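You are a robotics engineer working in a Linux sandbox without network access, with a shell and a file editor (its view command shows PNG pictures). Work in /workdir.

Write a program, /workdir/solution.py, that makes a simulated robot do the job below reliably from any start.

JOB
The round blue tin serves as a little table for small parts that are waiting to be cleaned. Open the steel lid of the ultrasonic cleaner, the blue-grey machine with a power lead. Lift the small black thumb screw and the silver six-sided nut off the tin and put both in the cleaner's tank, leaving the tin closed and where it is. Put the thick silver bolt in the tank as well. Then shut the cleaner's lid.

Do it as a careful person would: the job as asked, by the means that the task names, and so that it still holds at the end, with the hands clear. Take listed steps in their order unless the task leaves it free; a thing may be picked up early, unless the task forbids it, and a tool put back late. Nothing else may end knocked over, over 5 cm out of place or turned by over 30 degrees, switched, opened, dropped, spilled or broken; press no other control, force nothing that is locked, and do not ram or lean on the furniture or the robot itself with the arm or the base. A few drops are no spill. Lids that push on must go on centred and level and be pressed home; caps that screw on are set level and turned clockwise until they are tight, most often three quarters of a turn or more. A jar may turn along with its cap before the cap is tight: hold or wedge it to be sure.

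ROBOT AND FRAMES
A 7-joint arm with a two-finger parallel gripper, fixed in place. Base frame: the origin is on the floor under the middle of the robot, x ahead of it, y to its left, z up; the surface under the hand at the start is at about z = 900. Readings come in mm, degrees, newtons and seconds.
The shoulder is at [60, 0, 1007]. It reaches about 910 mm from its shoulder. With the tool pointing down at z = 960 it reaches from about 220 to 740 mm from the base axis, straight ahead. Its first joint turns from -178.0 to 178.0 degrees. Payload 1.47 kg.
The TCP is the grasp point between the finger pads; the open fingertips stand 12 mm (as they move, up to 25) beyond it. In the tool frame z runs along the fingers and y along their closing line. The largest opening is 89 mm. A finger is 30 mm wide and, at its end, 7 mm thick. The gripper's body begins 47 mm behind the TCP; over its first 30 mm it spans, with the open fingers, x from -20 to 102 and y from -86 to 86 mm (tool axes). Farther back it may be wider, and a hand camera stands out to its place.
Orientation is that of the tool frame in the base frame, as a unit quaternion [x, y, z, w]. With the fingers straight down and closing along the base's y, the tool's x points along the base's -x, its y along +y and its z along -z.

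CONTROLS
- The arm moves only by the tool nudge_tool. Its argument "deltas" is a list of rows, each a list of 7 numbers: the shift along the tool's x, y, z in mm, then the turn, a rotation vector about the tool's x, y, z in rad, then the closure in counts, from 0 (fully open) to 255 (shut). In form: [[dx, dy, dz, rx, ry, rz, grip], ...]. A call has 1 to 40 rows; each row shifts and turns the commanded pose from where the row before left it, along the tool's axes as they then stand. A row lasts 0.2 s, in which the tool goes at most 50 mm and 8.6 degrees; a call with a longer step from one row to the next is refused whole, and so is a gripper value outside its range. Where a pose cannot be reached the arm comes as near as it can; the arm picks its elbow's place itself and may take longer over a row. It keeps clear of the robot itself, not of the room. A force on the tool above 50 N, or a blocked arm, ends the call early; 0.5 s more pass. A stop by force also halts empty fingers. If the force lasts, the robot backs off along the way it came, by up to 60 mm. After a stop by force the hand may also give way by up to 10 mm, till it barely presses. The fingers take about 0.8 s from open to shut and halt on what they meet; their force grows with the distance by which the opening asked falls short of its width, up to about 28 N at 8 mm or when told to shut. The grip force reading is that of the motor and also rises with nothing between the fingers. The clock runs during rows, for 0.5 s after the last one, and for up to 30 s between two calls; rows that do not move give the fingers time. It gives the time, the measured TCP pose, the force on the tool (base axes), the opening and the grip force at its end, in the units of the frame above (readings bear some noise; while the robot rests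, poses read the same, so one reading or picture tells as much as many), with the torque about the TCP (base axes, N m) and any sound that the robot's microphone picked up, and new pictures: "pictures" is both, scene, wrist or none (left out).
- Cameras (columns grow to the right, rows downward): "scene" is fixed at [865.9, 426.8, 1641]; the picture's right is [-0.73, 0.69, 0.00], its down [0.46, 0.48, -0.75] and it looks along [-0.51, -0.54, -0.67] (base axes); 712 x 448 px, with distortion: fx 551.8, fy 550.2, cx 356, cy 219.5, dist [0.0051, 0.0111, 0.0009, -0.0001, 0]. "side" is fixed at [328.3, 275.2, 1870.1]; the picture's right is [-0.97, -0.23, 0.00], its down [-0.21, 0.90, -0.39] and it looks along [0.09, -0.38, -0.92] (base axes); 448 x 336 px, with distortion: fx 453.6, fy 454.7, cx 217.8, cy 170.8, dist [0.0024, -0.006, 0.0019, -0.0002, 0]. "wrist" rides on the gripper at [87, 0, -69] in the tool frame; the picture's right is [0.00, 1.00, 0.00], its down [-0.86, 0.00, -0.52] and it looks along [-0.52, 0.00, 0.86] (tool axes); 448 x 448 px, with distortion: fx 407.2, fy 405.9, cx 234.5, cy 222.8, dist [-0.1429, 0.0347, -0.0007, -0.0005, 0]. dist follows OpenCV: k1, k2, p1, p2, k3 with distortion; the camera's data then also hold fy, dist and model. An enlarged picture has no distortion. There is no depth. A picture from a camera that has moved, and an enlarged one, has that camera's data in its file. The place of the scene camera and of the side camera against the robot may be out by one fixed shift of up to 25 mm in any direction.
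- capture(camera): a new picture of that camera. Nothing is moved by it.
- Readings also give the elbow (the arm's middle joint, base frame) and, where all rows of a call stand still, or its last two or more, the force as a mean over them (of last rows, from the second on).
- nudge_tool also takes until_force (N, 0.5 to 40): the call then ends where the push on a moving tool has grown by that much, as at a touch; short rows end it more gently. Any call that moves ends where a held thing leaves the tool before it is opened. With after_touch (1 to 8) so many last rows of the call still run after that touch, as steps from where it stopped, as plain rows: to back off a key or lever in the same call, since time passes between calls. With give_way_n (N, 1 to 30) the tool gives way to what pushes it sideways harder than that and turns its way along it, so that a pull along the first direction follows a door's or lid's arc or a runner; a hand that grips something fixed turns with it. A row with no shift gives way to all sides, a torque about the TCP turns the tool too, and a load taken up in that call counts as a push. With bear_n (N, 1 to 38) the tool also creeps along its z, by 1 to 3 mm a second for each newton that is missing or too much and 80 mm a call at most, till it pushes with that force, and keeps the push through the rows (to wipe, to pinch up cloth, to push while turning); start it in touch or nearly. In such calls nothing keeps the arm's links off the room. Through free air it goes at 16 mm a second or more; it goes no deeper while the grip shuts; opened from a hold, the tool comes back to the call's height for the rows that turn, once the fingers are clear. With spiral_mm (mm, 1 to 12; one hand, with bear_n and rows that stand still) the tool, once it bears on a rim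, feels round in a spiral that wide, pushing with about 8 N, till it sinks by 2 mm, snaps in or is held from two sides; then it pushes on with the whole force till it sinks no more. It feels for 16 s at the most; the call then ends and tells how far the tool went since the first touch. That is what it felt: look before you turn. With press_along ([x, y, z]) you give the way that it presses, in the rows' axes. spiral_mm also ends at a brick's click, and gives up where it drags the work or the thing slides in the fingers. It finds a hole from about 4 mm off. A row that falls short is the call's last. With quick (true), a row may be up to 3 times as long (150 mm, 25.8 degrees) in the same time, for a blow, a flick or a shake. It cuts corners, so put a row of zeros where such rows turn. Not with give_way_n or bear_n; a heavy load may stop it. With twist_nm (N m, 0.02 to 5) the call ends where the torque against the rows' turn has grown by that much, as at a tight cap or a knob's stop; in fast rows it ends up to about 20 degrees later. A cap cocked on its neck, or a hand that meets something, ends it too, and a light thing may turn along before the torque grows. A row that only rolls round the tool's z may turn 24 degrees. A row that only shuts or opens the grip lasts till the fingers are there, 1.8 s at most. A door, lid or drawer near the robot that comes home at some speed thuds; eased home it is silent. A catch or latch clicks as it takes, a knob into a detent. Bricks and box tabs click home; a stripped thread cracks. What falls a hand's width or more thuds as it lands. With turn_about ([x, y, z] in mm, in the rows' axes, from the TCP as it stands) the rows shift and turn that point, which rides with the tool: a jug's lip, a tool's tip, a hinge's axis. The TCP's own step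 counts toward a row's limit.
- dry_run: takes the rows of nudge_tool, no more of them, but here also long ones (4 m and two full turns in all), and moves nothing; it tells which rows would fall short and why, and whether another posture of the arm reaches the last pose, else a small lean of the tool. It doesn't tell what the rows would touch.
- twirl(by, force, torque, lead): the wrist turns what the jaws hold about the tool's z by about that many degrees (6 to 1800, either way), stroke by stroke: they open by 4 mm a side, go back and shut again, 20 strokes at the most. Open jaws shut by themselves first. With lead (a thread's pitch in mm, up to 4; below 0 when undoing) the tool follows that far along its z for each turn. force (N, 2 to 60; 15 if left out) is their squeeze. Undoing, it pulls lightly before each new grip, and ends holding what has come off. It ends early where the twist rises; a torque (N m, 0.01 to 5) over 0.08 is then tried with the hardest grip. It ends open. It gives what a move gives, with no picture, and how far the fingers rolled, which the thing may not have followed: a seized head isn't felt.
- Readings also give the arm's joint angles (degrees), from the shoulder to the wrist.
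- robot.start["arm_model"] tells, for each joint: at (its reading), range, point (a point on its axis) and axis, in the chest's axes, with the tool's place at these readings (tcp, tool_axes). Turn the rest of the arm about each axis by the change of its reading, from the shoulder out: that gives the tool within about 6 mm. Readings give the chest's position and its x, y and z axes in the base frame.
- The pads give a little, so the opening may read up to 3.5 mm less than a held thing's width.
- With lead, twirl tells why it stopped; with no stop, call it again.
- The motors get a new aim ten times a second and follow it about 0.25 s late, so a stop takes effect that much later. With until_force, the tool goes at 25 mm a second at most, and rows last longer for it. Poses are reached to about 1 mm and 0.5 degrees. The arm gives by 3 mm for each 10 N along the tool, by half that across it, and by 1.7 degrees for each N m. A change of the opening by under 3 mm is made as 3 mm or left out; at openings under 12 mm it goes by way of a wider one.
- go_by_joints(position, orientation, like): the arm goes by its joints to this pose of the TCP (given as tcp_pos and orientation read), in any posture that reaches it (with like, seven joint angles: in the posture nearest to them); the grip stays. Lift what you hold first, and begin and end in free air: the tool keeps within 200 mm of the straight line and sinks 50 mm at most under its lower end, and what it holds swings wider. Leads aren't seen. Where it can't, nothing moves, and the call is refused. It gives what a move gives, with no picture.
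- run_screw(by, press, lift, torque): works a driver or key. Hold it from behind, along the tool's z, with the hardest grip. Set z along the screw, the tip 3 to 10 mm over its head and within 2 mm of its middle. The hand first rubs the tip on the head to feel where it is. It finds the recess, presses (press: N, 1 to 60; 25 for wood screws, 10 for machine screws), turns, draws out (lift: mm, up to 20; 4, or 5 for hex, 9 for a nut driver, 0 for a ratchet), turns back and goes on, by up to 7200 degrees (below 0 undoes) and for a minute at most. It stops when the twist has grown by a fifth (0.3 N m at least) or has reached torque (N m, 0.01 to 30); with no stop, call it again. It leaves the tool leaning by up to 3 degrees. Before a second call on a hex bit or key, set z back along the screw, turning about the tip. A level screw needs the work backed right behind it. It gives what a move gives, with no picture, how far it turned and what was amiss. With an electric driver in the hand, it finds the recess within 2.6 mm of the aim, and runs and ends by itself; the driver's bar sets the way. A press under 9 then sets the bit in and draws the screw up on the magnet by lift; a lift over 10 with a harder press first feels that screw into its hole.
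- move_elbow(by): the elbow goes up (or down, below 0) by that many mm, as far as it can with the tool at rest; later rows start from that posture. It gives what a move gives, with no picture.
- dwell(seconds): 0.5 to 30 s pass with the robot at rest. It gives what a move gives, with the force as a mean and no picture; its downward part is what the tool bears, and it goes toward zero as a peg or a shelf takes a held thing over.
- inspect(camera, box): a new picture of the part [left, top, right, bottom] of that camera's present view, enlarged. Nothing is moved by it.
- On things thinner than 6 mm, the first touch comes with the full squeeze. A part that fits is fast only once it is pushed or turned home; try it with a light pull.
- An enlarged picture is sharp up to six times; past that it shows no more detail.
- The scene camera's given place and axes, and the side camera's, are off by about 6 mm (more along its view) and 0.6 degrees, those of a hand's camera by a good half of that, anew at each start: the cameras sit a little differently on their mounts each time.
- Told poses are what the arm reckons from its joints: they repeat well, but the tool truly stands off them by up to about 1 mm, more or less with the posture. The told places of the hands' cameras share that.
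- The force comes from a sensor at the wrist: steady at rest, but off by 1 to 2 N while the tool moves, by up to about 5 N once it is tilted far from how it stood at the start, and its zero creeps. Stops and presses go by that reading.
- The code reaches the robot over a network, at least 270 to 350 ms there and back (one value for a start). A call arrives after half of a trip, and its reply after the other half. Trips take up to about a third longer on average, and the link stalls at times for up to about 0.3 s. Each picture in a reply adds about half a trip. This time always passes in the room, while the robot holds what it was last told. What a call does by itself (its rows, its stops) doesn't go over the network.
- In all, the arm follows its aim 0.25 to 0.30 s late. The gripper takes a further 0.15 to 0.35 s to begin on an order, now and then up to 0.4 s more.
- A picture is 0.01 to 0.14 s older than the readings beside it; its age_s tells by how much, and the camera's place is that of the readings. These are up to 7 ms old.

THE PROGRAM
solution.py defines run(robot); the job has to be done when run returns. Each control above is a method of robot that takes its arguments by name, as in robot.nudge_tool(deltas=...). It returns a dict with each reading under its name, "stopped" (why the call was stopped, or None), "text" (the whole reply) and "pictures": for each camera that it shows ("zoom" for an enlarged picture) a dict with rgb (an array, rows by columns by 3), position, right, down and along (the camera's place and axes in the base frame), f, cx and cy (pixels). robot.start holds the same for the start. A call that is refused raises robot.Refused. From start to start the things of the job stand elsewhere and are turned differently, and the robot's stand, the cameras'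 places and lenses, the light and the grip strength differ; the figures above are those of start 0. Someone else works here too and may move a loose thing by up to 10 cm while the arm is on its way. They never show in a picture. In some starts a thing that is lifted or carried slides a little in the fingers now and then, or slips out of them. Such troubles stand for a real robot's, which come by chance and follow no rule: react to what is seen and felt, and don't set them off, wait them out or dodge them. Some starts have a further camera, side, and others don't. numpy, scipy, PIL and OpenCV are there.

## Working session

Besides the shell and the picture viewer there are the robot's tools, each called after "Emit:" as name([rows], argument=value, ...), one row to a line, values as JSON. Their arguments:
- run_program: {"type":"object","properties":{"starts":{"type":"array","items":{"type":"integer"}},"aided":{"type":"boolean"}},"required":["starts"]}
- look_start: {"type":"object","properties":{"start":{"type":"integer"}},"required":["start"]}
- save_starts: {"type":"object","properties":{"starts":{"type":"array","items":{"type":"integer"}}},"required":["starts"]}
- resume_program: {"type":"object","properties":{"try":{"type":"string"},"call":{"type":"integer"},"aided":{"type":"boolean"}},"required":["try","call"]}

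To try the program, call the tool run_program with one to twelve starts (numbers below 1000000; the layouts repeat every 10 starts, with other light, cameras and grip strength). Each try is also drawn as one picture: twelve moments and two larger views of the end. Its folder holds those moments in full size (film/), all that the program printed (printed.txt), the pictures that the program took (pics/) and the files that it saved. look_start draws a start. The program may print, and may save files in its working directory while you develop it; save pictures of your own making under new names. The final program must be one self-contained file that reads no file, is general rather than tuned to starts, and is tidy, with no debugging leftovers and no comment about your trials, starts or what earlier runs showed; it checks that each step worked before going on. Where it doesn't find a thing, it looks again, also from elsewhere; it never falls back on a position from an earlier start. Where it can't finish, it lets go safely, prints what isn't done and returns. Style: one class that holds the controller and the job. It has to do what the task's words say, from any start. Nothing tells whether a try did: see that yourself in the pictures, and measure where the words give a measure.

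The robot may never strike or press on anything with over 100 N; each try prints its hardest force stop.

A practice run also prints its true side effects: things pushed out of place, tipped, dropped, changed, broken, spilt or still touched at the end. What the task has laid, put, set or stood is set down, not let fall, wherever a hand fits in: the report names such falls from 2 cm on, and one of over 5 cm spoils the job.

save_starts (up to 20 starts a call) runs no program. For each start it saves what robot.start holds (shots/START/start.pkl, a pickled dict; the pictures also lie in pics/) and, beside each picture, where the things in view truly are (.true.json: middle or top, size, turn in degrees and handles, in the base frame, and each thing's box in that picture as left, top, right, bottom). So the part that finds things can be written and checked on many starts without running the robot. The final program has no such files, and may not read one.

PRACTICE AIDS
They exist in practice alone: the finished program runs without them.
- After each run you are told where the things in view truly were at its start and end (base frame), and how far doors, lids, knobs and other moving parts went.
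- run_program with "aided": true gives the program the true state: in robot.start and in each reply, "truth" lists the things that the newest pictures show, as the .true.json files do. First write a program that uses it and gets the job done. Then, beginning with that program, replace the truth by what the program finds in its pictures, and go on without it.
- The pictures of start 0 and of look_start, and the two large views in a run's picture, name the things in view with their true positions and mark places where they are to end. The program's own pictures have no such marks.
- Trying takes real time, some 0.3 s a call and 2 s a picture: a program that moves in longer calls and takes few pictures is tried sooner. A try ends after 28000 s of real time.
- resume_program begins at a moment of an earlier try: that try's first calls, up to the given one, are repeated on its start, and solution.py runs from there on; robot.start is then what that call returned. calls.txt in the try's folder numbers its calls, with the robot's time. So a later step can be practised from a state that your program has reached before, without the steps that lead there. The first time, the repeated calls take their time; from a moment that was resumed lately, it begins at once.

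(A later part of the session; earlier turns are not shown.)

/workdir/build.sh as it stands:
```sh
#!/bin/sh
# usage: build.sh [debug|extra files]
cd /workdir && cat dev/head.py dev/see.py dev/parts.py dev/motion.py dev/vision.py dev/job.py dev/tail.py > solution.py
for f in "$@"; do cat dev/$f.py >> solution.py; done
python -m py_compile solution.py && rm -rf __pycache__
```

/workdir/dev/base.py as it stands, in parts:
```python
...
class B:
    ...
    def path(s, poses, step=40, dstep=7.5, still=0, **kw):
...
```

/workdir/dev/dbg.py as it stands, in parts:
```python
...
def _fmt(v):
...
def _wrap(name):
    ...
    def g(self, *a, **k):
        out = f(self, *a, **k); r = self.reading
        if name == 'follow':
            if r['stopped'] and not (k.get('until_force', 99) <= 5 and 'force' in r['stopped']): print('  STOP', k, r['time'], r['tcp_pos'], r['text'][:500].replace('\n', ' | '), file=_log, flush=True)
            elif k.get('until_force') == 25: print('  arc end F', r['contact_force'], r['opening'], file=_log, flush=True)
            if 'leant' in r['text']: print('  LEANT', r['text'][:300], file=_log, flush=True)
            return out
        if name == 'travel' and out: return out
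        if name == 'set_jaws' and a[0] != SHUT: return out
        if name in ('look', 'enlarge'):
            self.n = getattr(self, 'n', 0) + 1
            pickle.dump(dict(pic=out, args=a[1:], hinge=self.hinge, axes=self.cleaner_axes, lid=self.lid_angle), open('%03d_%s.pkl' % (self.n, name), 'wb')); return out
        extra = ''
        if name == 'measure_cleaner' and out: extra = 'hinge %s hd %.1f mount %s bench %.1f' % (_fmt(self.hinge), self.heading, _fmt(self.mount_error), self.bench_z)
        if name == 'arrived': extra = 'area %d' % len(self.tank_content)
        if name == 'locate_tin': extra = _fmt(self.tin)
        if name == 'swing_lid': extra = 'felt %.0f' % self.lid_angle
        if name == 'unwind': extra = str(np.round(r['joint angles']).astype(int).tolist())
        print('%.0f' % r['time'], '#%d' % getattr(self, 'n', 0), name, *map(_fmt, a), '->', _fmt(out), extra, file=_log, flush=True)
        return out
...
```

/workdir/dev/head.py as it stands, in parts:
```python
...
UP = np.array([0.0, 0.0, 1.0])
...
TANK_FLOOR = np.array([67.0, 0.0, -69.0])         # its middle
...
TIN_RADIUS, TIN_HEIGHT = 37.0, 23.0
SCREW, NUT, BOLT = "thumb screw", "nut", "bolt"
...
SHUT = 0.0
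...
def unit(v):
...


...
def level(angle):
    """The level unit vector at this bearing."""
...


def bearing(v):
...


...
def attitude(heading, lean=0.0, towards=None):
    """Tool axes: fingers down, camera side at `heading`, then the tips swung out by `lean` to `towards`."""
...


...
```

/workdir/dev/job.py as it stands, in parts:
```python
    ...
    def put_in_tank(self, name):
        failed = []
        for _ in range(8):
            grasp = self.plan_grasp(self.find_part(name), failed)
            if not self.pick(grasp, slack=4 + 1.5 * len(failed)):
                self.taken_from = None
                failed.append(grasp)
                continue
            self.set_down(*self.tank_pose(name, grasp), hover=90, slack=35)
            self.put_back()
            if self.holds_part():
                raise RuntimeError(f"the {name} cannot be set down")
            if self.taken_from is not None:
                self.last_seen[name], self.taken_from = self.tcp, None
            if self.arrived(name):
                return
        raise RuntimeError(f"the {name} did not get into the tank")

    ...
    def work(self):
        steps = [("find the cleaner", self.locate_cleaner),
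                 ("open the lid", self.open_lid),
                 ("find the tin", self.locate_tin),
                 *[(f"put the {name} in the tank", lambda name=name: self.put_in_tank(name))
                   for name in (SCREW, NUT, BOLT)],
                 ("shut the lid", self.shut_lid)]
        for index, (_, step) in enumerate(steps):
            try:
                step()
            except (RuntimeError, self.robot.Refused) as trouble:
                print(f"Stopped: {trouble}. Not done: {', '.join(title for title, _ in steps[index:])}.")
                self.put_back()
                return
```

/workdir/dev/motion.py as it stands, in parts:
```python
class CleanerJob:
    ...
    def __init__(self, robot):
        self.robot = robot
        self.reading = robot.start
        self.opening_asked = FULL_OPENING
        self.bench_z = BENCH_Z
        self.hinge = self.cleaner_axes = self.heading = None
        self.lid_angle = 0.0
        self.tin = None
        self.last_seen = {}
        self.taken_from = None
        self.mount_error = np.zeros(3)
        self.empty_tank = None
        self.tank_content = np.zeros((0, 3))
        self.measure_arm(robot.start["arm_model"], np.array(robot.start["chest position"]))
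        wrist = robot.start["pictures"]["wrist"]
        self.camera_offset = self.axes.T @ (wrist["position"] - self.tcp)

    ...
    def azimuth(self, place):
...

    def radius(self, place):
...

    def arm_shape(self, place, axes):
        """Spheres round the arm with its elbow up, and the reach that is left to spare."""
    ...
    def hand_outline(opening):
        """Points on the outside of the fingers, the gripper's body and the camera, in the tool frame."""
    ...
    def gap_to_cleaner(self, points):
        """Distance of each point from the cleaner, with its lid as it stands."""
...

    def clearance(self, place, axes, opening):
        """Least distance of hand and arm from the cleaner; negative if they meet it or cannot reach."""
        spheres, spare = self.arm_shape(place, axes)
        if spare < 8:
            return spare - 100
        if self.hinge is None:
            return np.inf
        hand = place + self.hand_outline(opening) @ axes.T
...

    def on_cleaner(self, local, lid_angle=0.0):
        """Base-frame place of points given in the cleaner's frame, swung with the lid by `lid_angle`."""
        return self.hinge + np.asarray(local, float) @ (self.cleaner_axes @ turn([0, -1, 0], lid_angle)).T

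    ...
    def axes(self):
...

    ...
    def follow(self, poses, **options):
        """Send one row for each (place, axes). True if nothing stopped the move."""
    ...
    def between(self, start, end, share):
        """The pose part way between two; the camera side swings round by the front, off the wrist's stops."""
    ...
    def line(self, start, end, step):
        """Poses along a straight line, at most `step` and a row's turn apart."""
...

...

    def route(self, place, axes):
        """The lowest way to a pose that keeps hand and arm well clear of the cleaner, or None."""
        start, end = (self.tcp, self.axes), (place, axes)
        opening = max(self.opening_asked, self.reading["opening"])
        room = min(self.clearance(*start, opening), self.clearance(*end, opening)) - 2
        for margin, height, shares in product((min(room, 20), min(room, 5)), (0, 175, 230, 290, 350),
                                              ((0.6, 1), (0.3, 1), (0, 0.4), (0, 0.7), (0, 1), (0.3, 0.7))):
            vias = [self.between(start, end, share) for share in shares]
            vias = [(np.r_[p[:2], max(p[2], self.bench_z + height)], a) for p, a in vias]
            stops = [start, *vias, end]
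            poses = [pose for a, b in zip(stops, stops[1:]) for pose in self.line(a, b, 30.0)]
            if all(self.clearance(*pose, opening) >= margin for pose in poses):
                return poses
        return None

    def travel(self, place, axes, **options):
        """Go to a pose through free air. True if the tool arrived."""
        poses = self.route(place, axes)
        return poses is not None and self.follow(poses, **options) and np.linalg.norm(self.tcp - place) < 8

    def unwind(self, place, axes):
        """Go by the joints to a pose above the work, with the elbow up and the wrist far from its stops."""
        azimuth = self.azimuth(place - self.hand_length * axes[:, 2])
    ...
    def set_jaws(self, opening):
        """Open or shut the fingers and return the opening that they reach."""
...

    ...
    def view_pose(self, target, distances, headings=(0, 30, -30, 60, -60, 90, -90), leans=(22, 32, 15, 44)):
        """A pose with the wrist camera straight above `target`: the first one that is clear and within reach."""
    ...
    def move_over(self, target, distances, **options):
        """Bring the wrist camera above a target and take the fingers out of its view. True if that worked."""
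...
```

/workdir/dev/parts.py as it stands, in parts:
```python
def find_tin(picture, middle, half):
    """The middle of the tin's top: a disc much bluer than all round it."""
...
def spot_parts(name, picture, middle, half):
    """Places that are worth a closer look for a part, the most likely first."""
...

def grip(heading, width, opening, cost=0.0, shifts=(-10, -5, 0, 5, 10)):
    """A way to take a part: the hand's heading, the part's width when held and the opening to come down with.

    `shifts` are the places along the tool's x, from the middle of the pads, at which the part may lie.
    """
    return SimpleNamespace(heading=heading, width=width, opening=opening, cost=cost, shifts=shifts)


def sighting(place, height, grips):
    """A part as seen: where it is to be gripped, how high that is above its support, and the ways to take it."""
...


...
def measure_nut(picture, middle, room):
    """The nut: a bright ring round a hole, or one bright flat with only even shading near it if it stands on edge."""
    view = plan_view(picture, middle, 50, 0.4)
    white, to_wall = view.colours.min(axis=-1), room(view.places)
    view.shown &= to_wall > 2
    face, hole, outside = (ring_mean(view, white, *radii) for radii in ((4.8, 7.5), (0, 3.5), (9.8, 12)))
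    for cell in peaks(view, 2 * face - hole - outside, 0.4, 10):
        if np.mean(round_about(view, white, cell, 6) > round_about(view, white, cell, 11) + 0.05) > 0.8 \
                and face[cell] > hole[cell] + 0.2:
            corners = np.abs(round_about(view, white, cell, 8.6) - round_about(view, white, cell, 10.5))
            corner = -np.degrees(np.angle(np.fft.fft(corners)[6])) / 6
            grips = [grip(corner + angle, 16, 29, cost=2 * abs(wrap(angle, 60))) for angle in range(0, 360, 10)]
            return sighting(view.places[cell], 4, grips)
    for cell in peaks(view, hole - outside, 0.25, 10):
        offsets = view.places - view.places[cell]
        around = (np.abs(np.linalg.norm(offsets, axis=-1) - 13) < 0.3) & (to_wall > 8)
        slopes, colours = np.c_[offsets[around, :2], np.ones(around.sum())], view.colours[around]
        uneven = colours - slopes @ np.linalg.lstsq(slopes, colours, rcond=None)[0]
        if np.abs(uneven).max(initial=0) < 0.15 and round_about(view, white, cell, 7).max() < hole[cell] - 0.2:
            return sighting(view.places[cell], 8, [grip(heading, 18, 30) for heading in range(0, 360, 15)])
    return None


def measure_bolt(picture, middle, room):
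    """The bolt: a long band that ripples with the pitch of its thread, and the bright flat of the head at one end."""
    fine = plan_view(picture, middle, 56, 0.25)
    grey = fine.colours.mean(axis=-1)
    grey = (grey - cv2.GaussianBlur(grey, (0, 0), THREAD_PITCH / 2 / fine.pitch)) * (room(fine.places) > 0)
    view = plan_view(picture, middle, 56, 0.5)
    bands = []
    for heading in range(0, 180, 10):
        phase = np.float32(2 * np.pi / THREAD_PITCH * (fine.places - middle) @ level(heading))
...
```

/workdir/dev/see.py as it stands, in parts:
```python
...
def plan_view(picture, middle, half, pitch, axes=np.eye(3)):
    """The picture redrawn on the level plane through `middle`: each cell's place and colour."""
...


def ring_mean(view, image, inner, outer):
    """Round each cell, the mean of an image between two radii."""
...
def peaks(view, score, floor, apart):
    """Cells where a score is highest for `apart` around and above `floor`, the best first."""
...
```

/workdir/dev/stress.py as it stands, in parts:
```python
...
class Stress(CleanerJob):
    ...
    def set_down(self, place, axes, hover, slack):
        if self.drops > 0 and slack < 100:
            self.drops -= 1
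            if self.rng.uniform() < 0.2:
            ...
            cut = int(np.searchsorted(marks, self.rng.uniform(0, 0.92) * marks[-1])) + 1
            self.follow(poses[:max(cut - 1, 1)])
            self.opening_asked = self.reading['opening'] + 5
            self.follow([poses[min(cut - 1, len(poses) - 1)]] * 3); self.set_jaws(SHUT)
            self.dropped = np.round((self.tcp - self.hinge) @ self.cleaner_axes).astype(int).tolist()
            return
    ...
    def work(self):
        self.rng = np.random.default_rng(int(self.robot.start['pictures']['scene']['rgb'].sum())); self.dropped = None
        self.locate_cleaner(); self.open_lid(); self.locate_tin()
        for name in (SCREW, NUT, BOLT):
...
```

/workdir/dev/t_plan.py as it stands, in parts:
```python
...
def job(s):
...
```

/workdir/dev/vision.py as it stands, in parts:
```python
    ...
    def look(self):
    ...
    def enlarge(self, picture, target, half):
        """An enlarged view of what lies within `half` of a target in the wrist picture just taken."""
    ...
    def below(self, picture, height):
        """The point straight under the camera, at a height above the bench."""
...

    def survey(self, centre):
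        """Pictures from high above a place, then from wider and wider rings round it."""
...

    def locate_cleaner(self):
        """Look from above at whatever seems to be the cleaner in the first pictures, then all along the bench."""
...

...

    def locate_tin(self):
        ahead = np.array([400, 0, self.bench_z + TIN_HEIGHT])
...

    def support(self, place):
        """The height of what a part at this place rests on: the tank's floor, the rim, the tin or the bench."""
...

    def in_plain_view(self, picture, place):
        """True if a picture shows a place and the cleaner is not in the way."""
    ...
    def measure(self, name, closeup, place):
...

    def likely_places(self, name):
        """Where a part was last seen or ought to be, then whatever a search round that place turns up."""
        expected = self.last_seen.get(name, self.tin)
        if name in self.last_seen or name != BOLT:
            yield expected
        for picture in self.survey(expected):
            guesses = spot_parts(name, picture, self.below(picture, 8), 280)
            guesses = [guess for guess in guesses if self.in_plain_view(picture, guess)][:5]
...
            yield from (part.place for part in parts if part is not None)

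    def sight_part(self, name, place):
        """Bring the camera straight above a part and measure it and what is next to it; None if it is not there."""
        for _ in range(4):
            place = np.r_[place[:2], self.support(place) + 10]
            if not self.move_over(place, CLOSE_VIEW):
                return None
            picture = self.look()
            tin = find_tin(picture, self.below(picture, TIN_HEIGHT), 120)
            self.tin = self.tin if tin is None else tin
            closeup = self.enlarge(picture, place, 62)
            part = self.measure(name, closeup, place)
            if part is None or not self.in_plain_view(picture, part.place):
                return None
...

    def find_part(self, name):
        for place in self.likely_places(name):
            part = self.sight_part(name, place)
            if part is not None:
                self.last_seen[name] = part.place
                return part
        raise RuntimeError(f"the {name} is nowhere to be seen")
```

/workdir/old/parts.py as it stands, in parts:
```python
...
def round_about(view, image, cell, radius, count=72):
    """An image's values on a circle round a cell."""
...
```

```bash
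cd /workdir && python3 - <<'P'
p='dev/parts.py'; s=open(p).read()
s=s.replace('''def grip(heading''','''def spot_changes(before, picture, middle, half):
    """Places where a small thing has come or gone between two pictures from one pose, the plainest first."""
    old, view = (plan_view(shot, middle, half, 1.0) for shot in (before, picture))
    colours = view.colours - np.median((view.colours - old.colours)[view.shown], axis=0)
    lightest, darkest = (extreme(old.colours, (3, 3, 1)) for extreme in (ndimage.maximum_filter, ndimage.minimum_filter))
    change = np.clip(np.maximum(colours - lightest, darkest - colours).max(axis=-1), 0, 0.3) * old.shown * view.shown
    score = ring_mean(view, change, 0, 8) - ring_mean(view, change, 16, 24)
    LAST[:] = view, score, change
    return [view.places[cell] for cell in peaks(view, score, 0.015, 25)]


LAST = []
def grip(heading''',1)
a=s.index('    for cell in peaks(view, hole - outside, 0.25, 10):'); b=s.index('def measure_bolt')
s=s[:a]+'''    for cell in peaks(view, hole - outside, 0.2, 10):
        place = view.places[cell]
        if np.linalg.norm(place - middle) < 15 and round_about(view, white, cell, 7.5).max() < hole[cell] - 0.12:
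            bolt = measure_bolt(picture, middle, room)
            if bolt is None or np.linalg.norm(bolt.place + 25 * level(bolt.grips[0].heading) - place) > 8:
                return sighting(place, 8, [grip(heading, 18, 30) for heading in range(0, 360, 15)])
    return None


'''+s[b:]
s=s.replace('''    """The nut: a bright ring round a hole, or one bright flat with only even shading near it if it stands on edge."""
    view = plan_view(picture, middle, 50, 0.4)
    white, to_wall = view.colours.min(axis=-1), room(view.places)
    view.shown &= to_wall > 2
''','''    """The nut: a bright ring round a hole or, on edge, a bright flat at `middle` that is not on the bolt's head."""
    view = plan_view(picture, middle, 50, 0.4)
    view.shown &= room(view.places) > 2
    white = view.colours.min(axis=-1)
''')
open(p,'w').write(s)

p='dev/vision.py'; s=open(p).read()
a=s.index('    def survey('); b=s.index('    def locate_cleaner')
s=s[:a]+s[b:]
a=s.index('    def locate_tin('); b=s.index('    def support(')
s=s[:a]+'''    def stations(self, centre):
        """Places from above which to look at the bench: a centre, then wider and wider rings round it."""
        chosen = []
        for spread, count in ((0, 1), (230, 6), (440, 12)):
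            for angle in np.arange(count) * 360 / count:
                wanted = centre + spread * level(self.heading - angle)
                station = self.shoulder + np.clip(self.radius(wanted), 320, 700) * level(self.azimuth(wanted))
                station[2] = self.bench_z
                in_front = (station - self.hinge) @ level(self.heading) > 0
                if in_front and all(np.linalg.norm(station - other) > 150 for other in chosen):
                    chosen.append(station)
        return chosen

    def look_down(self, station):
        return self.look() if self.move_over(station, (420, 380), leans=(28, 36, 44)) else None

    def survey(self):
        """Picture the bench, to find the tin and to tell later on where a lost part has come to lie."""
        for station in self.stations(self.on_cleaner([230, 0, 0])):
            picture = self.look_down(station)
            if picture is not None:
                self.overviews.append((station, picture))
                if self.tin is None:
                    self.tin = find_tin(picture, self.below(picture, TIN_HEIGHT), 260)
        if self.tin is None:
            raise RuntimeError("the tin is nowhere to be seen")

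'''+s[b:]
a=s.index('    def likely_places('); b=s.index('    def sight_part(')
s=s[:a]+'''    def likely_places(self, name):
        """Where a part was last seen or ought to be, then whatever a search of the bench turns up.

        A part that has gone from where it was is looked for only where something has changed since the survey.
        """
        if name in self.last_seen or name != BOLT:
            yield self.last_seen.get(name, self.tin)
        for station, before in self.overviews:
            picture = self.look_down(station)
            if picture is None:
                continue
            area = (self.below(picture, 8), 280)
            if name in self.last_seen:
                guesses = spot_changes(before, picture, *area)
            else:
                guesses = spot_parts(name, picture, *(area if name == BOLT else (self.tin - 15 * UP, 140)))
            guesses = [guess for guess in guesses if self.in_plain_view(picture, guess)][:5]
            if name not in self.last_seen:
                parts = [self.measure(name, self.enlarge(picture, guess, 62), guess) for guess in guesses]
                guesses = [part.place for part in parts if part is not None]
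            yield from guesses

'''+s[b:]
a=s.index('    def find_part(')
s=s[:a]+'''    def find_part(self, name):
        searched = []
        for place in self.likely_places(name):
            if all(np.linalg.norm((place - other)[:2]) > 6 for other in searched):
                searched.append(place)
                part = self.sight_part(name, place)
                if part is not None:
                    self.last_seen[name] = part.place
                    return part
        raise RuntimeError(f"the {name} is nowhere to be seen")

'''
open(p,'w').write(s)

p='dev/motion.py'; s=open(p).read()
s=s.replace('''        self.last_seen = {}
''','''        self.overviews = []
        self.last_seen = {}
''')
a=s.index('    def clearance('); b=s.index('    def on_cleaner')
s=s[:a]+'''    def clearance(self, place, axes, opening, reserve=8.0):
        """Least distance of hand and arm from the cleaner; negative if they meet it or have no reach in reserve."""
        spheres, spare = self.arm_shape(place, axes)
        if spare < reserve:
            return -np.inf
        if self.hinge is None:
            return np.inf
        hand = place + self.hand_outline(opening) @ axes.T
        return min(self.gap_to_cleaner(hand).min(), self.gap_to_cleaner(spheres).min() - 58)

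'''+s[b:]
a=s.index('    def route('); b=s.index('    def travel(')
s=s[:a]+'''    def route(self, place, axes):
        """The lowest way to a pose that keeps hand and arm well clear of the cleaner, or None."""
        start, end = (self.tcp, self.axes), (place, axes)
        opening = max(self.opening_asked, self.reading["opening"])
        at_ends = max(min(self.clearance(*pose, opening, reserve=0) for pose in (start, end)) - 2, 1)

        def is_clear(pose, margin):
            from_ends = min(np.linalg.norm(pose[0] - start[0]), np.linalg.norm(pose[0] - end[0]))
            return self.clearance(*pose, opening, reserve=0) >= min(margin, at_ends + from_ends / 4)

        legs = ((0.6, 1), (0.3, 1), (0, 0.4), (0, 0.7), (0, 1), (0.3, 0.7))
        for margin, turns, height, shares in product((20, 8), (None, (1, 1), (0, 0)), (0, 175, 230, 290, 350), legs):
            places = [start[0] + share * (place - start[0]) for share in shares]
            vias = [(np.r_[via[:2], max(via[2], self.bench_z + height)], self.between(start, end, share)[1])
                    for via, share in zip(places, turns or shares)]
            stops = [start, *vias, end]
            poses = [pose for a, b in zip(stops, stops[1:]) for pose in self.line(a, b, 30.0)]
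            if all(is_clear(pose, margin) for pose in poses):
                return poses
        return None

'''+s[b:]
open(p,'w').write(s)

p='dev/job.py'; s=open(p).read()
s=s.replace('("find the tin", self.locate_tin)','("find the tin", self.survey)')
s=s.replace('''            if self.taken_from is not None:
                self.last_seen[name], self.taken_from = self.tcp, None
''','''            self.taken_from = None
''')
open(p,'w').write(s)
p='dev/dbg.py'; s=open(p).read()
s=s.replace("if name == 'locate_tin': extra = _fmt(self.tin)","if name == 'survey': extra = _fmt(self.tin) + str([np.round((s - self.hinge) @ self.cleaner_axes)[:2].astype(int).tolist() for s, _ in self.overviews])").replace(' locate_tin ',' survey ')
s+='''
_sc = spot_changes
def spot_changes(before, picture, middle, half):
    out = _sc(before, picture, middle, half); _sc.n = getattr(_sc, 'n', 0) + 1
    pickle.dump((before, picture, middle, half), open('chg%02d.pkl' % _sc.n, 'wb'))
    print('  changes', _sc.n, [(np.round(p[:2]).astype(int).tolist(), round(float(LAST[1][c]), 3)) for p, c in zip(out, peaks(LAST[0], LAST[1], 0.015, 25))][:8], file=_log, flush=True)
    return out
'''
open(p,'w').write(s)
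p='dev/stress.py'; s=open(p).read()
s=s.replace('self.locate_tin()','self.survey()')
s=s.replace('''            self.follow(poses[:max(cut - 1, 1)])
            self.opening_asked = self.reading['opening'] + 5
            self.follow([poses[min(cut - 1, len(poses) - 1)]] * 3); self.set_jaws(SHUT)
''','''            if self.follow(poses[:max(cut - 1, 1)]):
                self.opening_asked = self.reading['opening'] + 5
                self.follow([poses[min(cut - 1, len(poses) - 1)]] * 3); self.set_jaws(SHUT)
''').replace('''            marks = ''','''            if poses is None: print('NO ROUTE', file=_log); return
            marks = ''').replace('< 0.2:','< 0.08:')
open(p,'w').write(s)
P
./build.sh && cat > /tmp/r.py <<'P'
import sys; sys.path.insert(0,'dev')
from t_plan import *
def pose(p,z,hd):
    z=unit(z); lean=np.degrees(np.arccos(-z[2])); return np.array(p,float),attitude(hd,lean,bearing(z) if lean>0.1 else None)
def setp(j,p,a,op): j.reading={'tcp_pos':p,'orientation':Rotation.from_matrix(a).as_quat(),'opening':op}; j.opening_asked=0
def rt(j,a,b,op):
    setp(j,*a,op); t0=time.time(); r=j.route(*b)
    print(None if r is None else [int(j.clearance(*p,op,0)) for p in r],'%.1fs'%(time.time()-t0))
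j,_=job(5); rt(j,pose([503.2,510.8,985.5],[0,0,-1],90),pose([327.4,385.3,1076],[0,0,-1],j.heading),17)
j,_=job(2); a=pose([206.9,574.9,986.6],[0,-.28,-.96],90); rt(j,a,pose([135.2,493.2,1089],[0,0,-1],j.heading),19); rt(j,a,pose([190.1,466.6,1073],[-.16,.16,-.97],j.heading),19)
rt(j,a,j.view_pose(j.on_cleaner(TANK_FLOOR),(350,380)),29)
for s in (0,1,3,4,5,6,8):
    j,_=job(s); st=j.stations(j.on_cleaner([230,0,0]))
    print(s,[np.round((p-j.hinge)@j.cleaner_axes)[:2].astype(int).tolist() for p in st if j.view_pose(p,(420,380),leans=(28,36,44)) is not None],len(st))
P
python3 /tmp/r.py
```

```text
[44, 64, 66, 49, 30, 24, 23, 23, 24, 24] 0.1s
[15, 16, 17, 19, 21, 23, 27, 35, 23, 23, 27, 32, 34] 1.0s
[15, 16, 17, 19, 22, 24, 28, 33, 21, 19, 19, 18, 17] 1.0s
[13, 14, 15, 18, 21, 27, 35, 21, 20, 18, 11, 17, 29, 34, 38, 34, 33] 1.0s
0 [[230, 0], [429, -3], [345, -199], [115, -199], [43, 10], [115, 199], [345, 199], [373, -347], [230, -440], [10, -381], [10, 381], [224, 434]] 12
1 [[230, 0], [345, -199], [115, -199], [115, 199], [265, 152], [348, -358], [10, -381], [10, 381]] 8
3 [[230, 0], [345, -199], [115, -199], [115, 199], [303, 180], [230, -440], [10, -381], [10, 381], [168, 380]] 9
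4 [[230, 0], [415, -10], [345, -199], [115, -199], [4, 3], [115, 199], [334, 193], [402, -367], [230, -440], [10, -381], [10, 381], [177, 375]] 12
5 [[230, 0], [309, -195], [115, -199], [115, 199], [230, -440], [10, -381], [10, 381]] 7
6 [[230, 0], [414, -1], [345, -199], [115, -199], [33, 3], [115, 199], [345, 199], [230, -440], [10, -381], [10, 381], [230, 440]] 11
8 [[230, 0], [405, -9], [345, -199], [115, -199], [8, 4], [115, 199], [338, 196], [375, -355], [230, -440], [10, -381], [10, 381], [187, 393]] 12
```

```bash
cd /workdir && sed -i 's/in_front = (station - self.hinge) @ level(self.heading) > 0/in_front = (station - self.on_cleaner(TANK_FLOOR)) @ level(self.heading) > 0/' dev/vision.py && ./build.sh dbg stress
```

```text
(no output)
```

Emit:
run_program(starts=[102,105,106,107], aided=true)

```text
start 102: the program ran to its end; ended at 509 s after 272 calls; force stops 0; side effects: spare nut was dropped, not set down; nut was let fall 13 cm into its place; picture: runs/015_start102/film.png
truly, at the start (base frame, mm): cleaner lid middle [199.0, 432.0, 1030.0], turned to -0.0 degrees (shut 0.0, open 100.0); small thumb screw middle [400.0, 590.0, 936.0], turned 135.0 degrees; nut middle [375.0, 615.0, 927.0], turned 135.0 degrees; bolt middle [316.0, 554.0, 909.0], turned 27.0 degrees; paste wax tin middle [389.0, 601.0, 910.0], turned 135.0 degrees; cleaner plug middle [313.0, 200.0, 952.0], turned 135.0 degrees; cleaner start key middle [219.0, 512.0, 972.0], slid to -0.0 (shut 0.0, open 3.0); nuts drawer middle [410.0, 120.0, 1027.0], slid to 0.0 (shut 0.0, open 85.0); cleaner lead middle [340.0, 301.0, 914.0]; shims drawer middle [410.0, 120.0, 982.0], slid to 0.0 (shut 0.0, open 85.0)
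truly, at the end (base frame, mm): cleaner lid middle [142.0, 376.0, 1097.0], turned to 99.7 degrees (shut 0.0, open 100.0); small thumb screw middle [230.0, 432.0, 969.0], turned 135.0 degrees; cleaner tank middle [198.0, 431.0, 992.0], turned 135.0 degrees; nut middle [170.0, 484.0, 969.0], turned 128.0 degrees; bolt middle [191.0, 439.0, 967.0], turned -131.0 degrees; paste wax tin middle [389.0, 601.0, 910.0], turned 135.0 degrees; cleaner start key middle [219.0, 512.0, 972.0], slid to -0.0 (shut 0.0, open 3.0); cleaner plug middle [313.0, 200.0, 952.0], turned 135.0 degrees; cleaner lead middle [340.0, 301.0, 914.0]; nuts drawer middle [410.0, 120.0, 1027.0], slid to 0.0 (shut 0.0, open 85.0); shims drawer middle [410.0, 120.0, 982.0], slid to 0.0 (shut 0.0, open 85.0); wax tin lid middle [389.0, 601.0, 919.0], turned 135.0 degrees; swivels drawer middle [410.0, 120.0, 937.0], slid to 0.0 (shut 0.0, open 85.0)
truly, parts that move: cleaner lid turns from 0 (shut) to 100 (open) degrees: -0 at the start, -0 to 99.7 on the way, 99.7 at the end; cleaner start key slides from 0 (shut) to 3 (open) mm: -0 at the start, -0 to -0 on the way, -0 at the end; nuts drawer slides from 0 (shut) to 85 (open) mm: 0 at the start, 0 to 0 on the way, 0 at the end; shims drawer slides from 0 (shut) to 85 (open) mm: 0 at the start, 0 to 0 on the way, 0 at the end; swivels drawer slides from 0 (shut) to 85 (open) mm: 0 at the start, 0 to 0 on the way, 0 at the end; kitchen scale tare button slides from 0 (shut) to 2 (open) mm: -0 at the start, -0 to -0 on the way, -0 at the end; washers drawer slides from 0 (shut) to 85 (open) mm: 0 at the start, 0 to 0 on the way, 0 at the end; studs drawer slides from 0 (shut) to 85 (open) mm: 0 at the start, 0 to 0 on the way, 0 at the end

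start 105: the program ran to its end; ended at 548 s after 298 calls; force stops 0; side effects: thumb short was dropped, not set down; spare screw was dropped, not set down; small thumb screw was let fall 7 cm into its place; bolt was let fall 7 cm into its place; picture: runs/015_start105/film.png
truly, at the start (base frame, mm): cleaner lid middle [305.0, 397.0, 1030.0], turned to -0.0 degrees (shut 0.0, open 100.0); small thumb screw middle [506.0, 555.0, 936.0], turned 135.0 degrees; nut middle [481.0, 580.0, 927.0], turned 135.0 degrees; bolt middle [535.0, 332.0, 909.0], turned -27.0 degrees; paste wax tin middle [495.0, 566.0, 910.0], turned 135.0 degrees; cleaner start key middle [325.0, 476.0, 972.0], slid to -0.0 (shut 0.0, open 3.0)
truly, at the end (base frame, mm): cleaner lid middle [248.0, 340.0, 1097.0], turned to 99.6 degrees (shut 0.0, open 100.0); small thumb screw middle [410.0, 344.0, 906.0], turned 31.0 degrees; cleaner tank middle [304.0, 396.0, 992.0], turned 135.0 degrees; nut middle [441.0, 291.0, 904.0], turned 92.0 degrees; bolt middle [309.0, 371.0, 967.0], turned -163.0 degrees; paste wax tin middle [496.0, 566.0, 910.0], turned 135.0 degrees; cleaner start key middle [325.0, 476.0, 972.0], slid to -0.0 (shut 0.0, open 3.0); cleaner plug middle [419.0, 165.0, 952.0], turned 135.0 degrees; cleaner lead middle [446.0, 267.0, 914.0]; nuts drawer middle [516.0, 85.0, 1027.0], slid to 0.0 (shut 0.0, open 85.0); shims drawer middle [516.0, 85.0, 982.0], slid to 0.0 (shut 0.0, open 85.0); wax tin lid middle [496.0, 566.0, 919.0], turned 135.0 degrees
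truly, parts that move: cleaner lid turns from 0 (shut) to 100 (open) degrees: -0 at the start, -0 to 99.6 on the way, 99.6 at the end; cleaner start key slides from 0 (shut) to 3 (open) mm: -0 at the start, -0 to -0 on the way, -0 at the end; nuts drawer slides from 0 (shut) to 85 (open) mm: 0 at the start, 0 to 0 on the way, 0 at the end; shims drawer slides from 0 (shut) to 85 (open) mm: 0 at the start, 0 to 0 on the way, 0 at the end; swivels drawer slides from 0 (shut) to 85 (open) mm: 0 at the start, 0 to 0 on the way, 0 at the end; kitchen scale tare button slides from 0 (shut) to 2 (open) mm: -0 at the start, -0 to -0 on the way, -0 at the end; jags drawer slides from 0 (shut) to 85 (open) mm: 0 at the start, 0 to 0 on the way, 0 at the end; washers drawer slides from 0 (shut) to 85 (open) mm: 0 at the start, 0 to 0 on the way, 0 at the end

start 106: the program ran to its end; ended at 557 s after 311 calls; force stops 0; side effects: thumb short on the floor; spare nut was dropped, not set down; spare screw was dropped, not set down; nut was let fall 14 cm into its place; bolt was let fall 8 cm into its place; picture: runs/015_start106/film.png
truly, at the start (base frame, mm): cleaner lid middle [326.0, -234.0, 1030.0], turned to -0.0 degrees (shut 0.0, open 100.0); small thumb screw middle [484.0, -436.0, 936.0], turned 45.0 degrees; nut middle [509.0, -410.0, 927.0], turned 45.0 degrees; bolt middle [254.0, -466.0, 909.0], turned 33.0 degrees; paste wax tin middle [495.0, -424.0, 910.0], turned 45.0 degrees; cleaner plug middle [94.0, -349.0, 952.0], turned 45.0 degrees; cleaner lead middle [195.0, -375.0, 914.0]
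truly, at the end (base frame, mm): cleaner lid middle [270.0, -178.0, 1097.0], turned to 99.5 degrees (shut 0.0, open 100.0); small thumb screw middle [544.0, 183.0, 6.0], turned 46.0 degrees; cleaner tank middle [325.0, -233.0, 992.0], turned 45.0 degrees; nut middle [303.0, -217.0, 965.0], turned 40.0 degrees; bolt middle [377.0, -195.0, 967.0], turned -41.0 degrees; paste wax tin middle [495.0, -424.0, 910.0], turned 45.0 degrees; cleaner start key middle [405.0, -254.0, 972.0], slid to -0.0 (shut 0.0, open 3.0); cleaner plug middle [94.0, -349.0, 952.0], turned 45.0 degrees; cleaner lead middle [195.0, -375.0, 914.0]; nuts drawer middle [14.0, -445.0, 1027.0], slid to 0.0 (shut 0.0, open 85.0); wax tin lid middle [495.0, -424.0, 919.0], turned 45.0 degrees; shims drawer middle [14.0, -445.0, 982.0], slid to 0.0 (shut 0.0, open 85.0)
truly, parts that move: cleaner lid turns from 0 (shut) to 100 (open) degrees: -0 at the start, -0 to 99.5 on the way, 99.5 at the end; nuts drawer slides from 0 (shut) to 85 (open) mm: 0 at the start, 0 to 0 on the way, 0 at the end; cleaner start key slides from 0 (shut) to 3 (open) mm: -0 at the start, -0 to -0 on the way, -0 at the end; kitchen scale tare button slides from 0 (shut) to 2 (open) mm: -0 at the start, -0 to -0 on the way, -0 at the end; shims drawer slides from 0 (shut) to 85 (open) mm: 0 at the start, 0 to 0 on the way, 0 at the end; swivels drawer slides from 0 (shut) to 85 (open) mm: 0 at the start, 0 to 0 on the way, 0 at the end; jags drawer slides from 0 (shut) to 85 (open) mm: 0 at the start, 0 to 0 on the way, 0 at the end; washers drawer slides from 0 (shut) to 85 (open) mm: 0 at the start, 0 to 0 on the way, 0 at the end

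start 107: the program ran to its end; ended at 518 s after 279 calls; force stops 0; side effects: spare nut was dropped, not set down; spare screw was dropped, not set down; nut was let fall 14 cm into its place; bolt was let fall 10 cm into its place; picture: runs/015_start107/film.png
truly, at the start (base frame, mm): cleaner lid middle [199.0, 432.0, 1030.0], turned to -0.0 degrees (shut 0.0, open 100.0); small thumb screw middle [400.0, 590.0, 936.0], turned 135.0 degrees; nut middle [375.0, 615.0, 927.0], turned 135.0 degrees; bolt middle [496.0, 410.0, 909.0], turned -35.0 degrees; paste wax tin middle [389.0, 601.0, 910.0], turned 135.0 degrees; nuts drawer middle [410.0, 120.0, 1027.0], slid to 0.0 (shut 0.0, open 85.0); cleaner plug middle [313.0, 200.0, 952.0], turned 135.0 degrees; shims drawer middle [410.0, 120.0, 982.0], slid to 0.0 (shut 0.0, open 85.0); washers drawer middle [463.0, 67.0, 1027.0], slid to 0.0 (shut 0.0, open 85.0); cleaner lead middle [340.0, 301.0, 914.0]; swivels drawer middle [410.0, 120.0, 937.0], slid to 0.0 (shut 0.0, open 85.0); studs drawer middle [463.0, 67.0, 982.0], slid to 0.0 (shut 0.0, open 85.0); nylon cleaning brush middle [495.0, 297.0, 908.0], turned -141.0 degrees; small parts cabinet middle [460.0, 64.0, 979.0], turned 135.0 degrees; screws drawer middle [516.0, 14.0, 1027.0], slid to 0.0 (shut 0.0, open 85.0); jags drawer middle [463.0, 67.0, 937.0], slid to 0.0 (shut 0.0, open 85.0)
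truly, at the end (base frame, mm): cleaner lid middle [143.0, 376.0, 1097.0], turned to 98.9 degrees (shut 0.0, open 100.0); small thumb screw middle [217.0, 255.0, 906.0], turned -50.0 degrees; cleaner tank middle [198.0, 431.0, 992.0], turned 135.0 degrees; nut middle [199.0, 410.0, 965.0], turned -3.0 degrees; bolt middle [161.0, 485.0, 966.0], turned 45.0 degrees; paste wax tin middle [389.0, 601.0, 910.0], turned 135.0 degrees; cleaner start key middle [219.0, 512.0, 972.0], slid to -0.0 (shut 0.0, open 3.0); cleaner plug middle [313.0, 200.0, 952.0], turned 135.0 degrees; cleaner lead middle [340.0, 301.0, 914.0]; nuts drawer middle [410.0, 120.0, 1027.0], slid to 0.0 (shut 0.0, open 85.0); shims drawer middle [410.0, 120.0, 982.0], slid to 0.0 (shut 0.0, open 85.0); wax tin lid middle [389.0, 601.0, 919.0], turned 135.0 degrees; swivels drawer middle [410.0, 120.0, 937.0], slid to 0.0 (shut 0.0, open 85.0)
truly, parts that move: cleaner lid turns from 0 (shut) to 100 (open) degrees: -0 at the start, -0 to 99.5 on the way, 98.9 at the end; nuts drawer slides from 0 (shut) to 85 (open) mm: 0 at the start, 0 to 0 on the way, 0 at the end; shims drawer slides from 0 (shut) to 85 (open) mm: 0 at the start, 0 to 0 on the way, 0 at the end; washers drawer slides from 0 (shut) to 85 (open) mm: 0 at the start, 0 to 0 on the way, 0 at the end; swivels drawer slides from 0 (shut) to 85 (open) mm: 0 at the start, 0 to 0 on the way, 0 at the end; studs drawer slides from 0 (shut) to 85 (open) mm: 0 at the start, 0 to 0 on the way, 0 at the end; screws drawer slides from 0 (shut) to 85 (open) mm: 0 at the start, 0 to 0 on the way, 0 at the end; jags drawer slides from 0 (shut) to 85 (open) mm: 0 at the start, 0 to 0 on the way, 0 at the end
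```

```bash
cd /workdir && grep -E "DROP|RESULT|LEANT|pick.*False|travel|ROUTE|changes|STOP" runs/015_*/log.txt | sed 's/runs.015_start//; s/.log.txt//' | cut -c1-170; cat runs/015_*/printed.txt | head
```

```text
102:DROP screw [252, -29, 12] -> [209, -31, -115] r573 tilt 180 yaw -52 
102:  changes 1 [([408, 595], 0.285), ([319, 512], 0.264), ([432, 381], 0.093), ([452, 316], 0.066), ([245, 697], 0.051), ([220, 669], 0.048), ([112, 506], 0.039), ([106,
102:DROP screw [182, -30, 22] -> [267, -34, -115] r626 tilt 180 yaw -59 
102:DROP screw [135, -27, 46] -> [204, -73, -120] r555 tilt 90 yaw 79 
102:  changes 2 [([408, 595], 0.285), ([343, 477], 0.244), ([111, 526], 0.049), ([35, 371], 0.023), ([214, 375], 0.017), ([243, 333], 0.016)]
102:RESULT ok thumb screw [91, -22, -59] r464 tilt 90 yaw -90
102:DROP nut [83, 35, 100] -> [85, 57, -59] r496 tilt 90 yaw 83 IN
102:RESULT ok nut [85, 57, -59] r496 tilt 90 yaw 83
102:  STOP {} 316.9 [296.5, 536.9, 1028.4] time: 316.9 | tcp_pos: [296.5, 536.9, 1028.4] | orientation: [0.963, 0.268, 0.0, -0.002] | contact_force: [-0.9, 0.4, 0.1] | wr
102:DROP bolt [212, 5, 0] -> [219, 39, -122] r606 tilt 120 yaw -23 
102:  changes 3 [([210, 406], 0.292), ([408, 595], 0.276), ([148, 470], 0.204), ([260, 556], 0.184), ([294, 577], 0.179), ([307, 539], 0.108), ([427, 380], 0.077), ([141,
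102:DROP bolt [186, 32, 23] -> [167, 61, -120] r570 tilt 60 yaw -4 
102:  changes 4 [([210, 406], 0.292), ([408, 594], 0.278), ([148, 470], 0.209), ([204, 527], 0.18), ([244, 558], 0.174), ([297, 556], 0.096), ([142, 340], 0.051), ([112, 
102:  STOP {} 408.8 [226.7, 550.2, 971.4] time: 408.8 | tcp_pos: [226.7, 550.2, 971.4] | orientation: [0.87, 0.473, -0.122, 0.065] | contact_force: [-0.5, 0.2, 0.6] | wri
102:410 #74 pick <G [226.6, 550.6, 926.6] z[-0.15, -0.23, -0.96] hd57 w10 sh0> -> False 
102:DROP bolt [144, 74, 44] -> [216, 35, -122] r602 tilt 119 yaw -13 
102:  changes 5 [([209, 407], 0.293), ([408, 594], 0.277), ([148, 471], 0.207), ([260, 553], 0.18), ([293, 577], 0.178), ([306, 539], 0.11), ([209, 305], 0.052), ([142, 3
102:RESULT ok bolt [68, 10, -61] r458 tilt 119 yaw 4
105:  STOP {} 110.3 [420.4, 472.5, 1065.7] time: 110.3 | tcp_pos: [420.4, 472.5, 1065.7] | orientation: [0.923, 0.381, 0.05, -0.02] | contact_force: [0.4, 0.3, 0.2] | wri
105:DROP screw [204, -28, 36] -> [239, -60, -117] r626 tilt 180 yaw 54 
105:  changes 1 [([466, 474], 0.282), ([514, 558], 0.281), ([139, 419], 0.101), ([195, 478], 0.085), ([438, 253], 0.078), ([350, 658], 0.075), ([324, 632], 0.073), ([483,
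105:DROP screw [216, -57, 2] -> [344, -104, -122] r728 tilt 90 yaw 66 
105:  changes 2 [([513, 559], 0.28), ([565, 514], 0.247), ([430, 232], 0.062), ([523, 271], 0.059), ([323, 632], 0.057), ([349, 658], 0.057), ([499, 232], 0.033), ([142, 
105:DROP screw [285, -87, -12] -> [106, -111, -124] r491 tilt 74 yaw -14 
105:  changes 3 [([513, 558], 0.283), ([501, 311], 0.086), ([421, 351], 0.085), ([324, 632], 0.04), ([140, 420], 0.036), ([204, 509], 0.032), ([140, 377], 0.03), ([140, 5
105:  changes 4 [([496, 566], 0.275), ([405, 345], 0.249), ([649, 200], 0.072), ([542, 160], 0.036), ([784, 293], 0.033), ([615, 148], 0.032), ([669, 435], 0.029), ([535,
105:RESULT FAIL the hand cannot get at the thumb screw [106, -111, -124] r491 tilt 74 yaw -14
105:DROP nut [135, 28, 100] -> [282, -40, -126] r670 tilt 0 yaw 82 
105:  changes 5 [([514, 559], 0.267), ([484, 519], 0.237), ([420, 352], 0.088), ([503, 312], 0.05), ([201, 531], 0.041), ([302, 457], 0.03), ([156, 383], 0.019), ([272, 3
105:DROP nut [227, -24, 17] -> [247, 36, -126] r648 tilt 0 yaw -78 
105:  changes 6 [([514, 558], 0.272), ([404, 547], 0.235), ([349, 658], 0.087), ([324, 632], 0.085), ([421, 349], 0.081), ([206, 523], 0.05), ([202, 558], 0.039), ([526, 
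105:DROP nut [151, 36, 102] -> [95, -181, -126] r485 tilt 180 yaw 44 
105:  changes 7 [([515, 558], 0.271), ([448, 295], 0.218), ([502, 311], 0.108), ([421, 352], 0.084), ([140, 419], 0.084), ([195, 478], 0.067), ([324, 632], 0.053), ([350,
105:399 #82 pick <G [451.4, 286.9, 925.5] z[0.0, 0.0, -1.0] hd29 w16 sh0> -> False 
105:420 #84 pick <G [451.4, 286.9, 925.5] z[0.0, 0.0, -1.0] hd87 w16 sh0> -> False 
105:446 #86 pick <G [451.4, 286.9, 925.5] z[0.0, 0.0, -1.0] hd321 w16 sh0> -> False 
105:476 #90 pick <G [446.6, 280.1, 925.5] z[0.0, 0.0, -1.0] hd17 w16 sh0> -> False 
105:504 #94 pick <G [444.2, 290.1, 925.5] z[0.0, 0.0, -1.0] hd38 w16 sh0> -> False 
105:RESULT FAIL the nut did not get into the tank [91, -171, -126] r480 tilt 180 yaw 47
105:DROP bolt [109, -68, 45] -> [54, -21, -63] r447 tilt 119 yaw -28 IN
105:RESULT ok bolt [54, -21, -63] r447 tilt 119 yaw -28
106:DROP screw [135, -25, 45] -> [152, 101, -117] r454 tilt 180 yaw 62 
106:  changes 1 [([489, -445], 0.282), ([428, -197], 0.264), ([455, -225], 0.261), ([233, -240], 0.137), ([460, -124], 0.062), ([198, -428], 0.051), ([238, -403], 0.043),
106:  STOP {} 172.2 [473.5, -233.0, 989.5] time: 172.2 | tcp_pos: [473.5, -233.0, 989.5] | orientation: [0.937, -0.251, -0.234, -0.063] | contact_force: [-0.7, 0.6, 0.5] 
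106:173 #29 pick <G [474.5, -233.0, 929.6] z[-0.41, 0.23, -0.88] hd330 w16 sh-10> -> False 
106:  changes 2 [([490, -446], 0.281), ([233, -240], 0.139), ([199, -429], 0.087), ([185, -334], 0.063), ([472, -132], 0.062), ([239, -412], 0.06), ([428, -108], 0.057), 
106:  changes 3 [([479, -432], 0.258), ([337, -560], 0.039), ([610, -257], 0.026), ([557, -229], 0.025), ([287, -460], 0.021), ([297, -527], 0.02)]
106:  changes 4 [([494, -426], 0.267), ([432, -289], 0.042), ([97, -437], 0.04), ([510, -292], 0.039), ([517, -379], 0.038), ([133, -463], 0.038), ([528, -328], 0.037), (
106:  changes 5 [([488, -442], 0.081), ([315, -188], 0.075), ([8, -300], 0.073), ([14, -357], 0.072), ([98, -172], 0.068), ([399, -190], 0.066), ([392, -222], 0.062), ([3
106:  changes 6 [([513, -33], 0.087), ([341, -261], 0.069), ([290, -229], 0.051), ([271, 16], 0.047), ([277, -16], 0.039), ([243, -111], 0.039), ([248, -42], 0.038), ([27
106:  changes 7 [([481, -441], 0.236), ([623, -145], 0.081), ([489, -404], 0.058), ([443, -358], 0.049), ([606, -64], 0.037), ([663, -35], 0.036), ([587, -212], 0.028), (
106:  changes 8 [([-77, -581], 0.104), ([320, -537], 0.085), ([295, -411], 0.067), ([361, -503], 0.061), ([281, -456], 0.06), ([-13, -417], 0.052), ([-51, -458], 0.043), 
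106:  changes 9 [([683, 29], 0.074), ([548, -40], 0.066), ([512, -41], 0.064), ([656, 102], 0.056), ([738, -86], 0.051), ([781, -114], 0.048), ([588, -45], 0.043), ([647,
106:RESULT FAIL the thumb screw is nowhere to be seen [-72, 450, -1024] r517 tilt 74 yaw -89
106:DROP nut [87, 35, 101] -> [40, -3, -65] r326 tilt 0 yaw 85 IN
106:RESULT ok nut [40, -3, -65] r326 tilt 0 yaw 85
106:DROP bolt [147, -144, 45] -> [129, -137, -124] r429 tilt 119 yaw -84 
106:  changes 10 [([489, -446], 0.276), ([291, -357], 0.198), ([262, -394], 0.192), ([277, -193], 0.171), ([233, -241], 0.139), ([245, -463], 0.122), ([275, -451], 0.116)
106:DROP bolt RIM [67 88  0] -> [67, 87, 1] r369 tilt 119 yaw 4 
106:DROP bolt [67, 29, 46] -> [77, 64, -63] r372 tilt 119 yaw 4 IN
106:RESULT ok bolt [77, 64, -63] r372 tilt 119 yaw 4
107:DROP screw [181, -26, 44] -> [202, -61, -124] r555 tilt 74 yaw -1 
107:  changes 1 [([408, 595], 0.278), ([329, 486], 0.245), ([454, 364], 0.096), ([410, 330], 0.081), ([156, 685], 0.029), ([254, 700], 0.028), ([87, 424], 0.025), ([78, 5
107:DROP screw [134, -38, 46] -> [160, -162, -122] r496 tilt 90 yaw -30 
107:  changes 2 [([408, 595], 0.278), ([370, 393], 0.249), ([447, 364], 0.101), ([408, 327], 0.074), ([104, 528], 0.039), ([216, 667], 0.034), ([228, 333], 0.022), ([95, 
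107:DROP screw [153, -145, 45] -> [235, -180, -117] r569 tilt 180 yaw -7 
107:  changes 3 [([408, 595], 0.278), ([438, 424], 0.274), ([457, 363], 0.097), ([98, 530], 0.043), ([58, 566], 0.031), ([92, 589], 0.028), ([404, 317], 0.024), ([238, 37
107:  STOP {} 247.3 [380.1, 423.0, 1071.6] time: 247.3 | tcp_pos: [380.1, 423.0, 1071.6] | orientation: [0.927, 0.375, 0.0, 0.001] | contact_force: [-0.1, -0.1, -0.1] | w
107:247 #45 travel [227.8, 428.0, 1076.0] z[0.0, -0.0, -1.0] -> False 
107:  changes 4 [([408, 595], 0.278), ([439, 360], 0.104), ([410, 330], 0.096), ([388, 270], 0.059), ([106, 518], 0.036), ([102, 482], 0.021), ([94, 599], 0.018), ([89, 4
107:  changes 5 [([390, 602], 0.268), ([333, 530], 0.133), ([306, 474], 0.121), ([303, 553], 0.097), ([273, 546], 0.097), ([251, 419], 0.088), ([615, 263], 0.074), ([540,
107:  changes 6 [([220, 258], 0.259), ([162, 380], 0.074), ([453, 101], 0.065), ([97, 381], 0.064), ([244, 324], 0.045), ([105, 250], 0.026), ([225, 477], 0.021), ([342, 
107:322 #73 pick <G [227.7, 255.3, 927.1] z[-0.06, 0.03, -1.0] hd2 w16 sh-5> -> False 
107:343 #75 pick <G [220.3, 253.1, 928.9] z[0.07, 0.12, -0.99] hd2 w16 sh0> -> False 
107:364 #77 pick <G [222.9, 253.0, 928.4] z[-0.05, 0.13, -0.99] hd23 w16 sh0> -> False 
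107:383 #79 pick <G [218.4, 252.8, 928.1] z[0.15, 0.14, -0.98] hd43 w16 sh0> -> False 
107:RESULT FAIL the thumb screw did not get into the tank [-42, -140, -124] r299 tilt 74 yaw 85
107:DROP nut [81, 35, 100] -> [54, -17, -65] r433 tilt 180 yaw -48 IN
107:RESULT ok nut [54, -17, -65] r433 tilt 180 yaw -48
107:DROP bolt RIM [67 88  0] -> [68, 89, 4] r501 tilt 0 yaw -1 
107:DROP bolt [66, 48, 60] -> [79, 64, -64] r495 tilt 172 yaw 0 IN
107:RESULT ok bolt [79, 64, -64] r495 tilt 172 yaw 0
```

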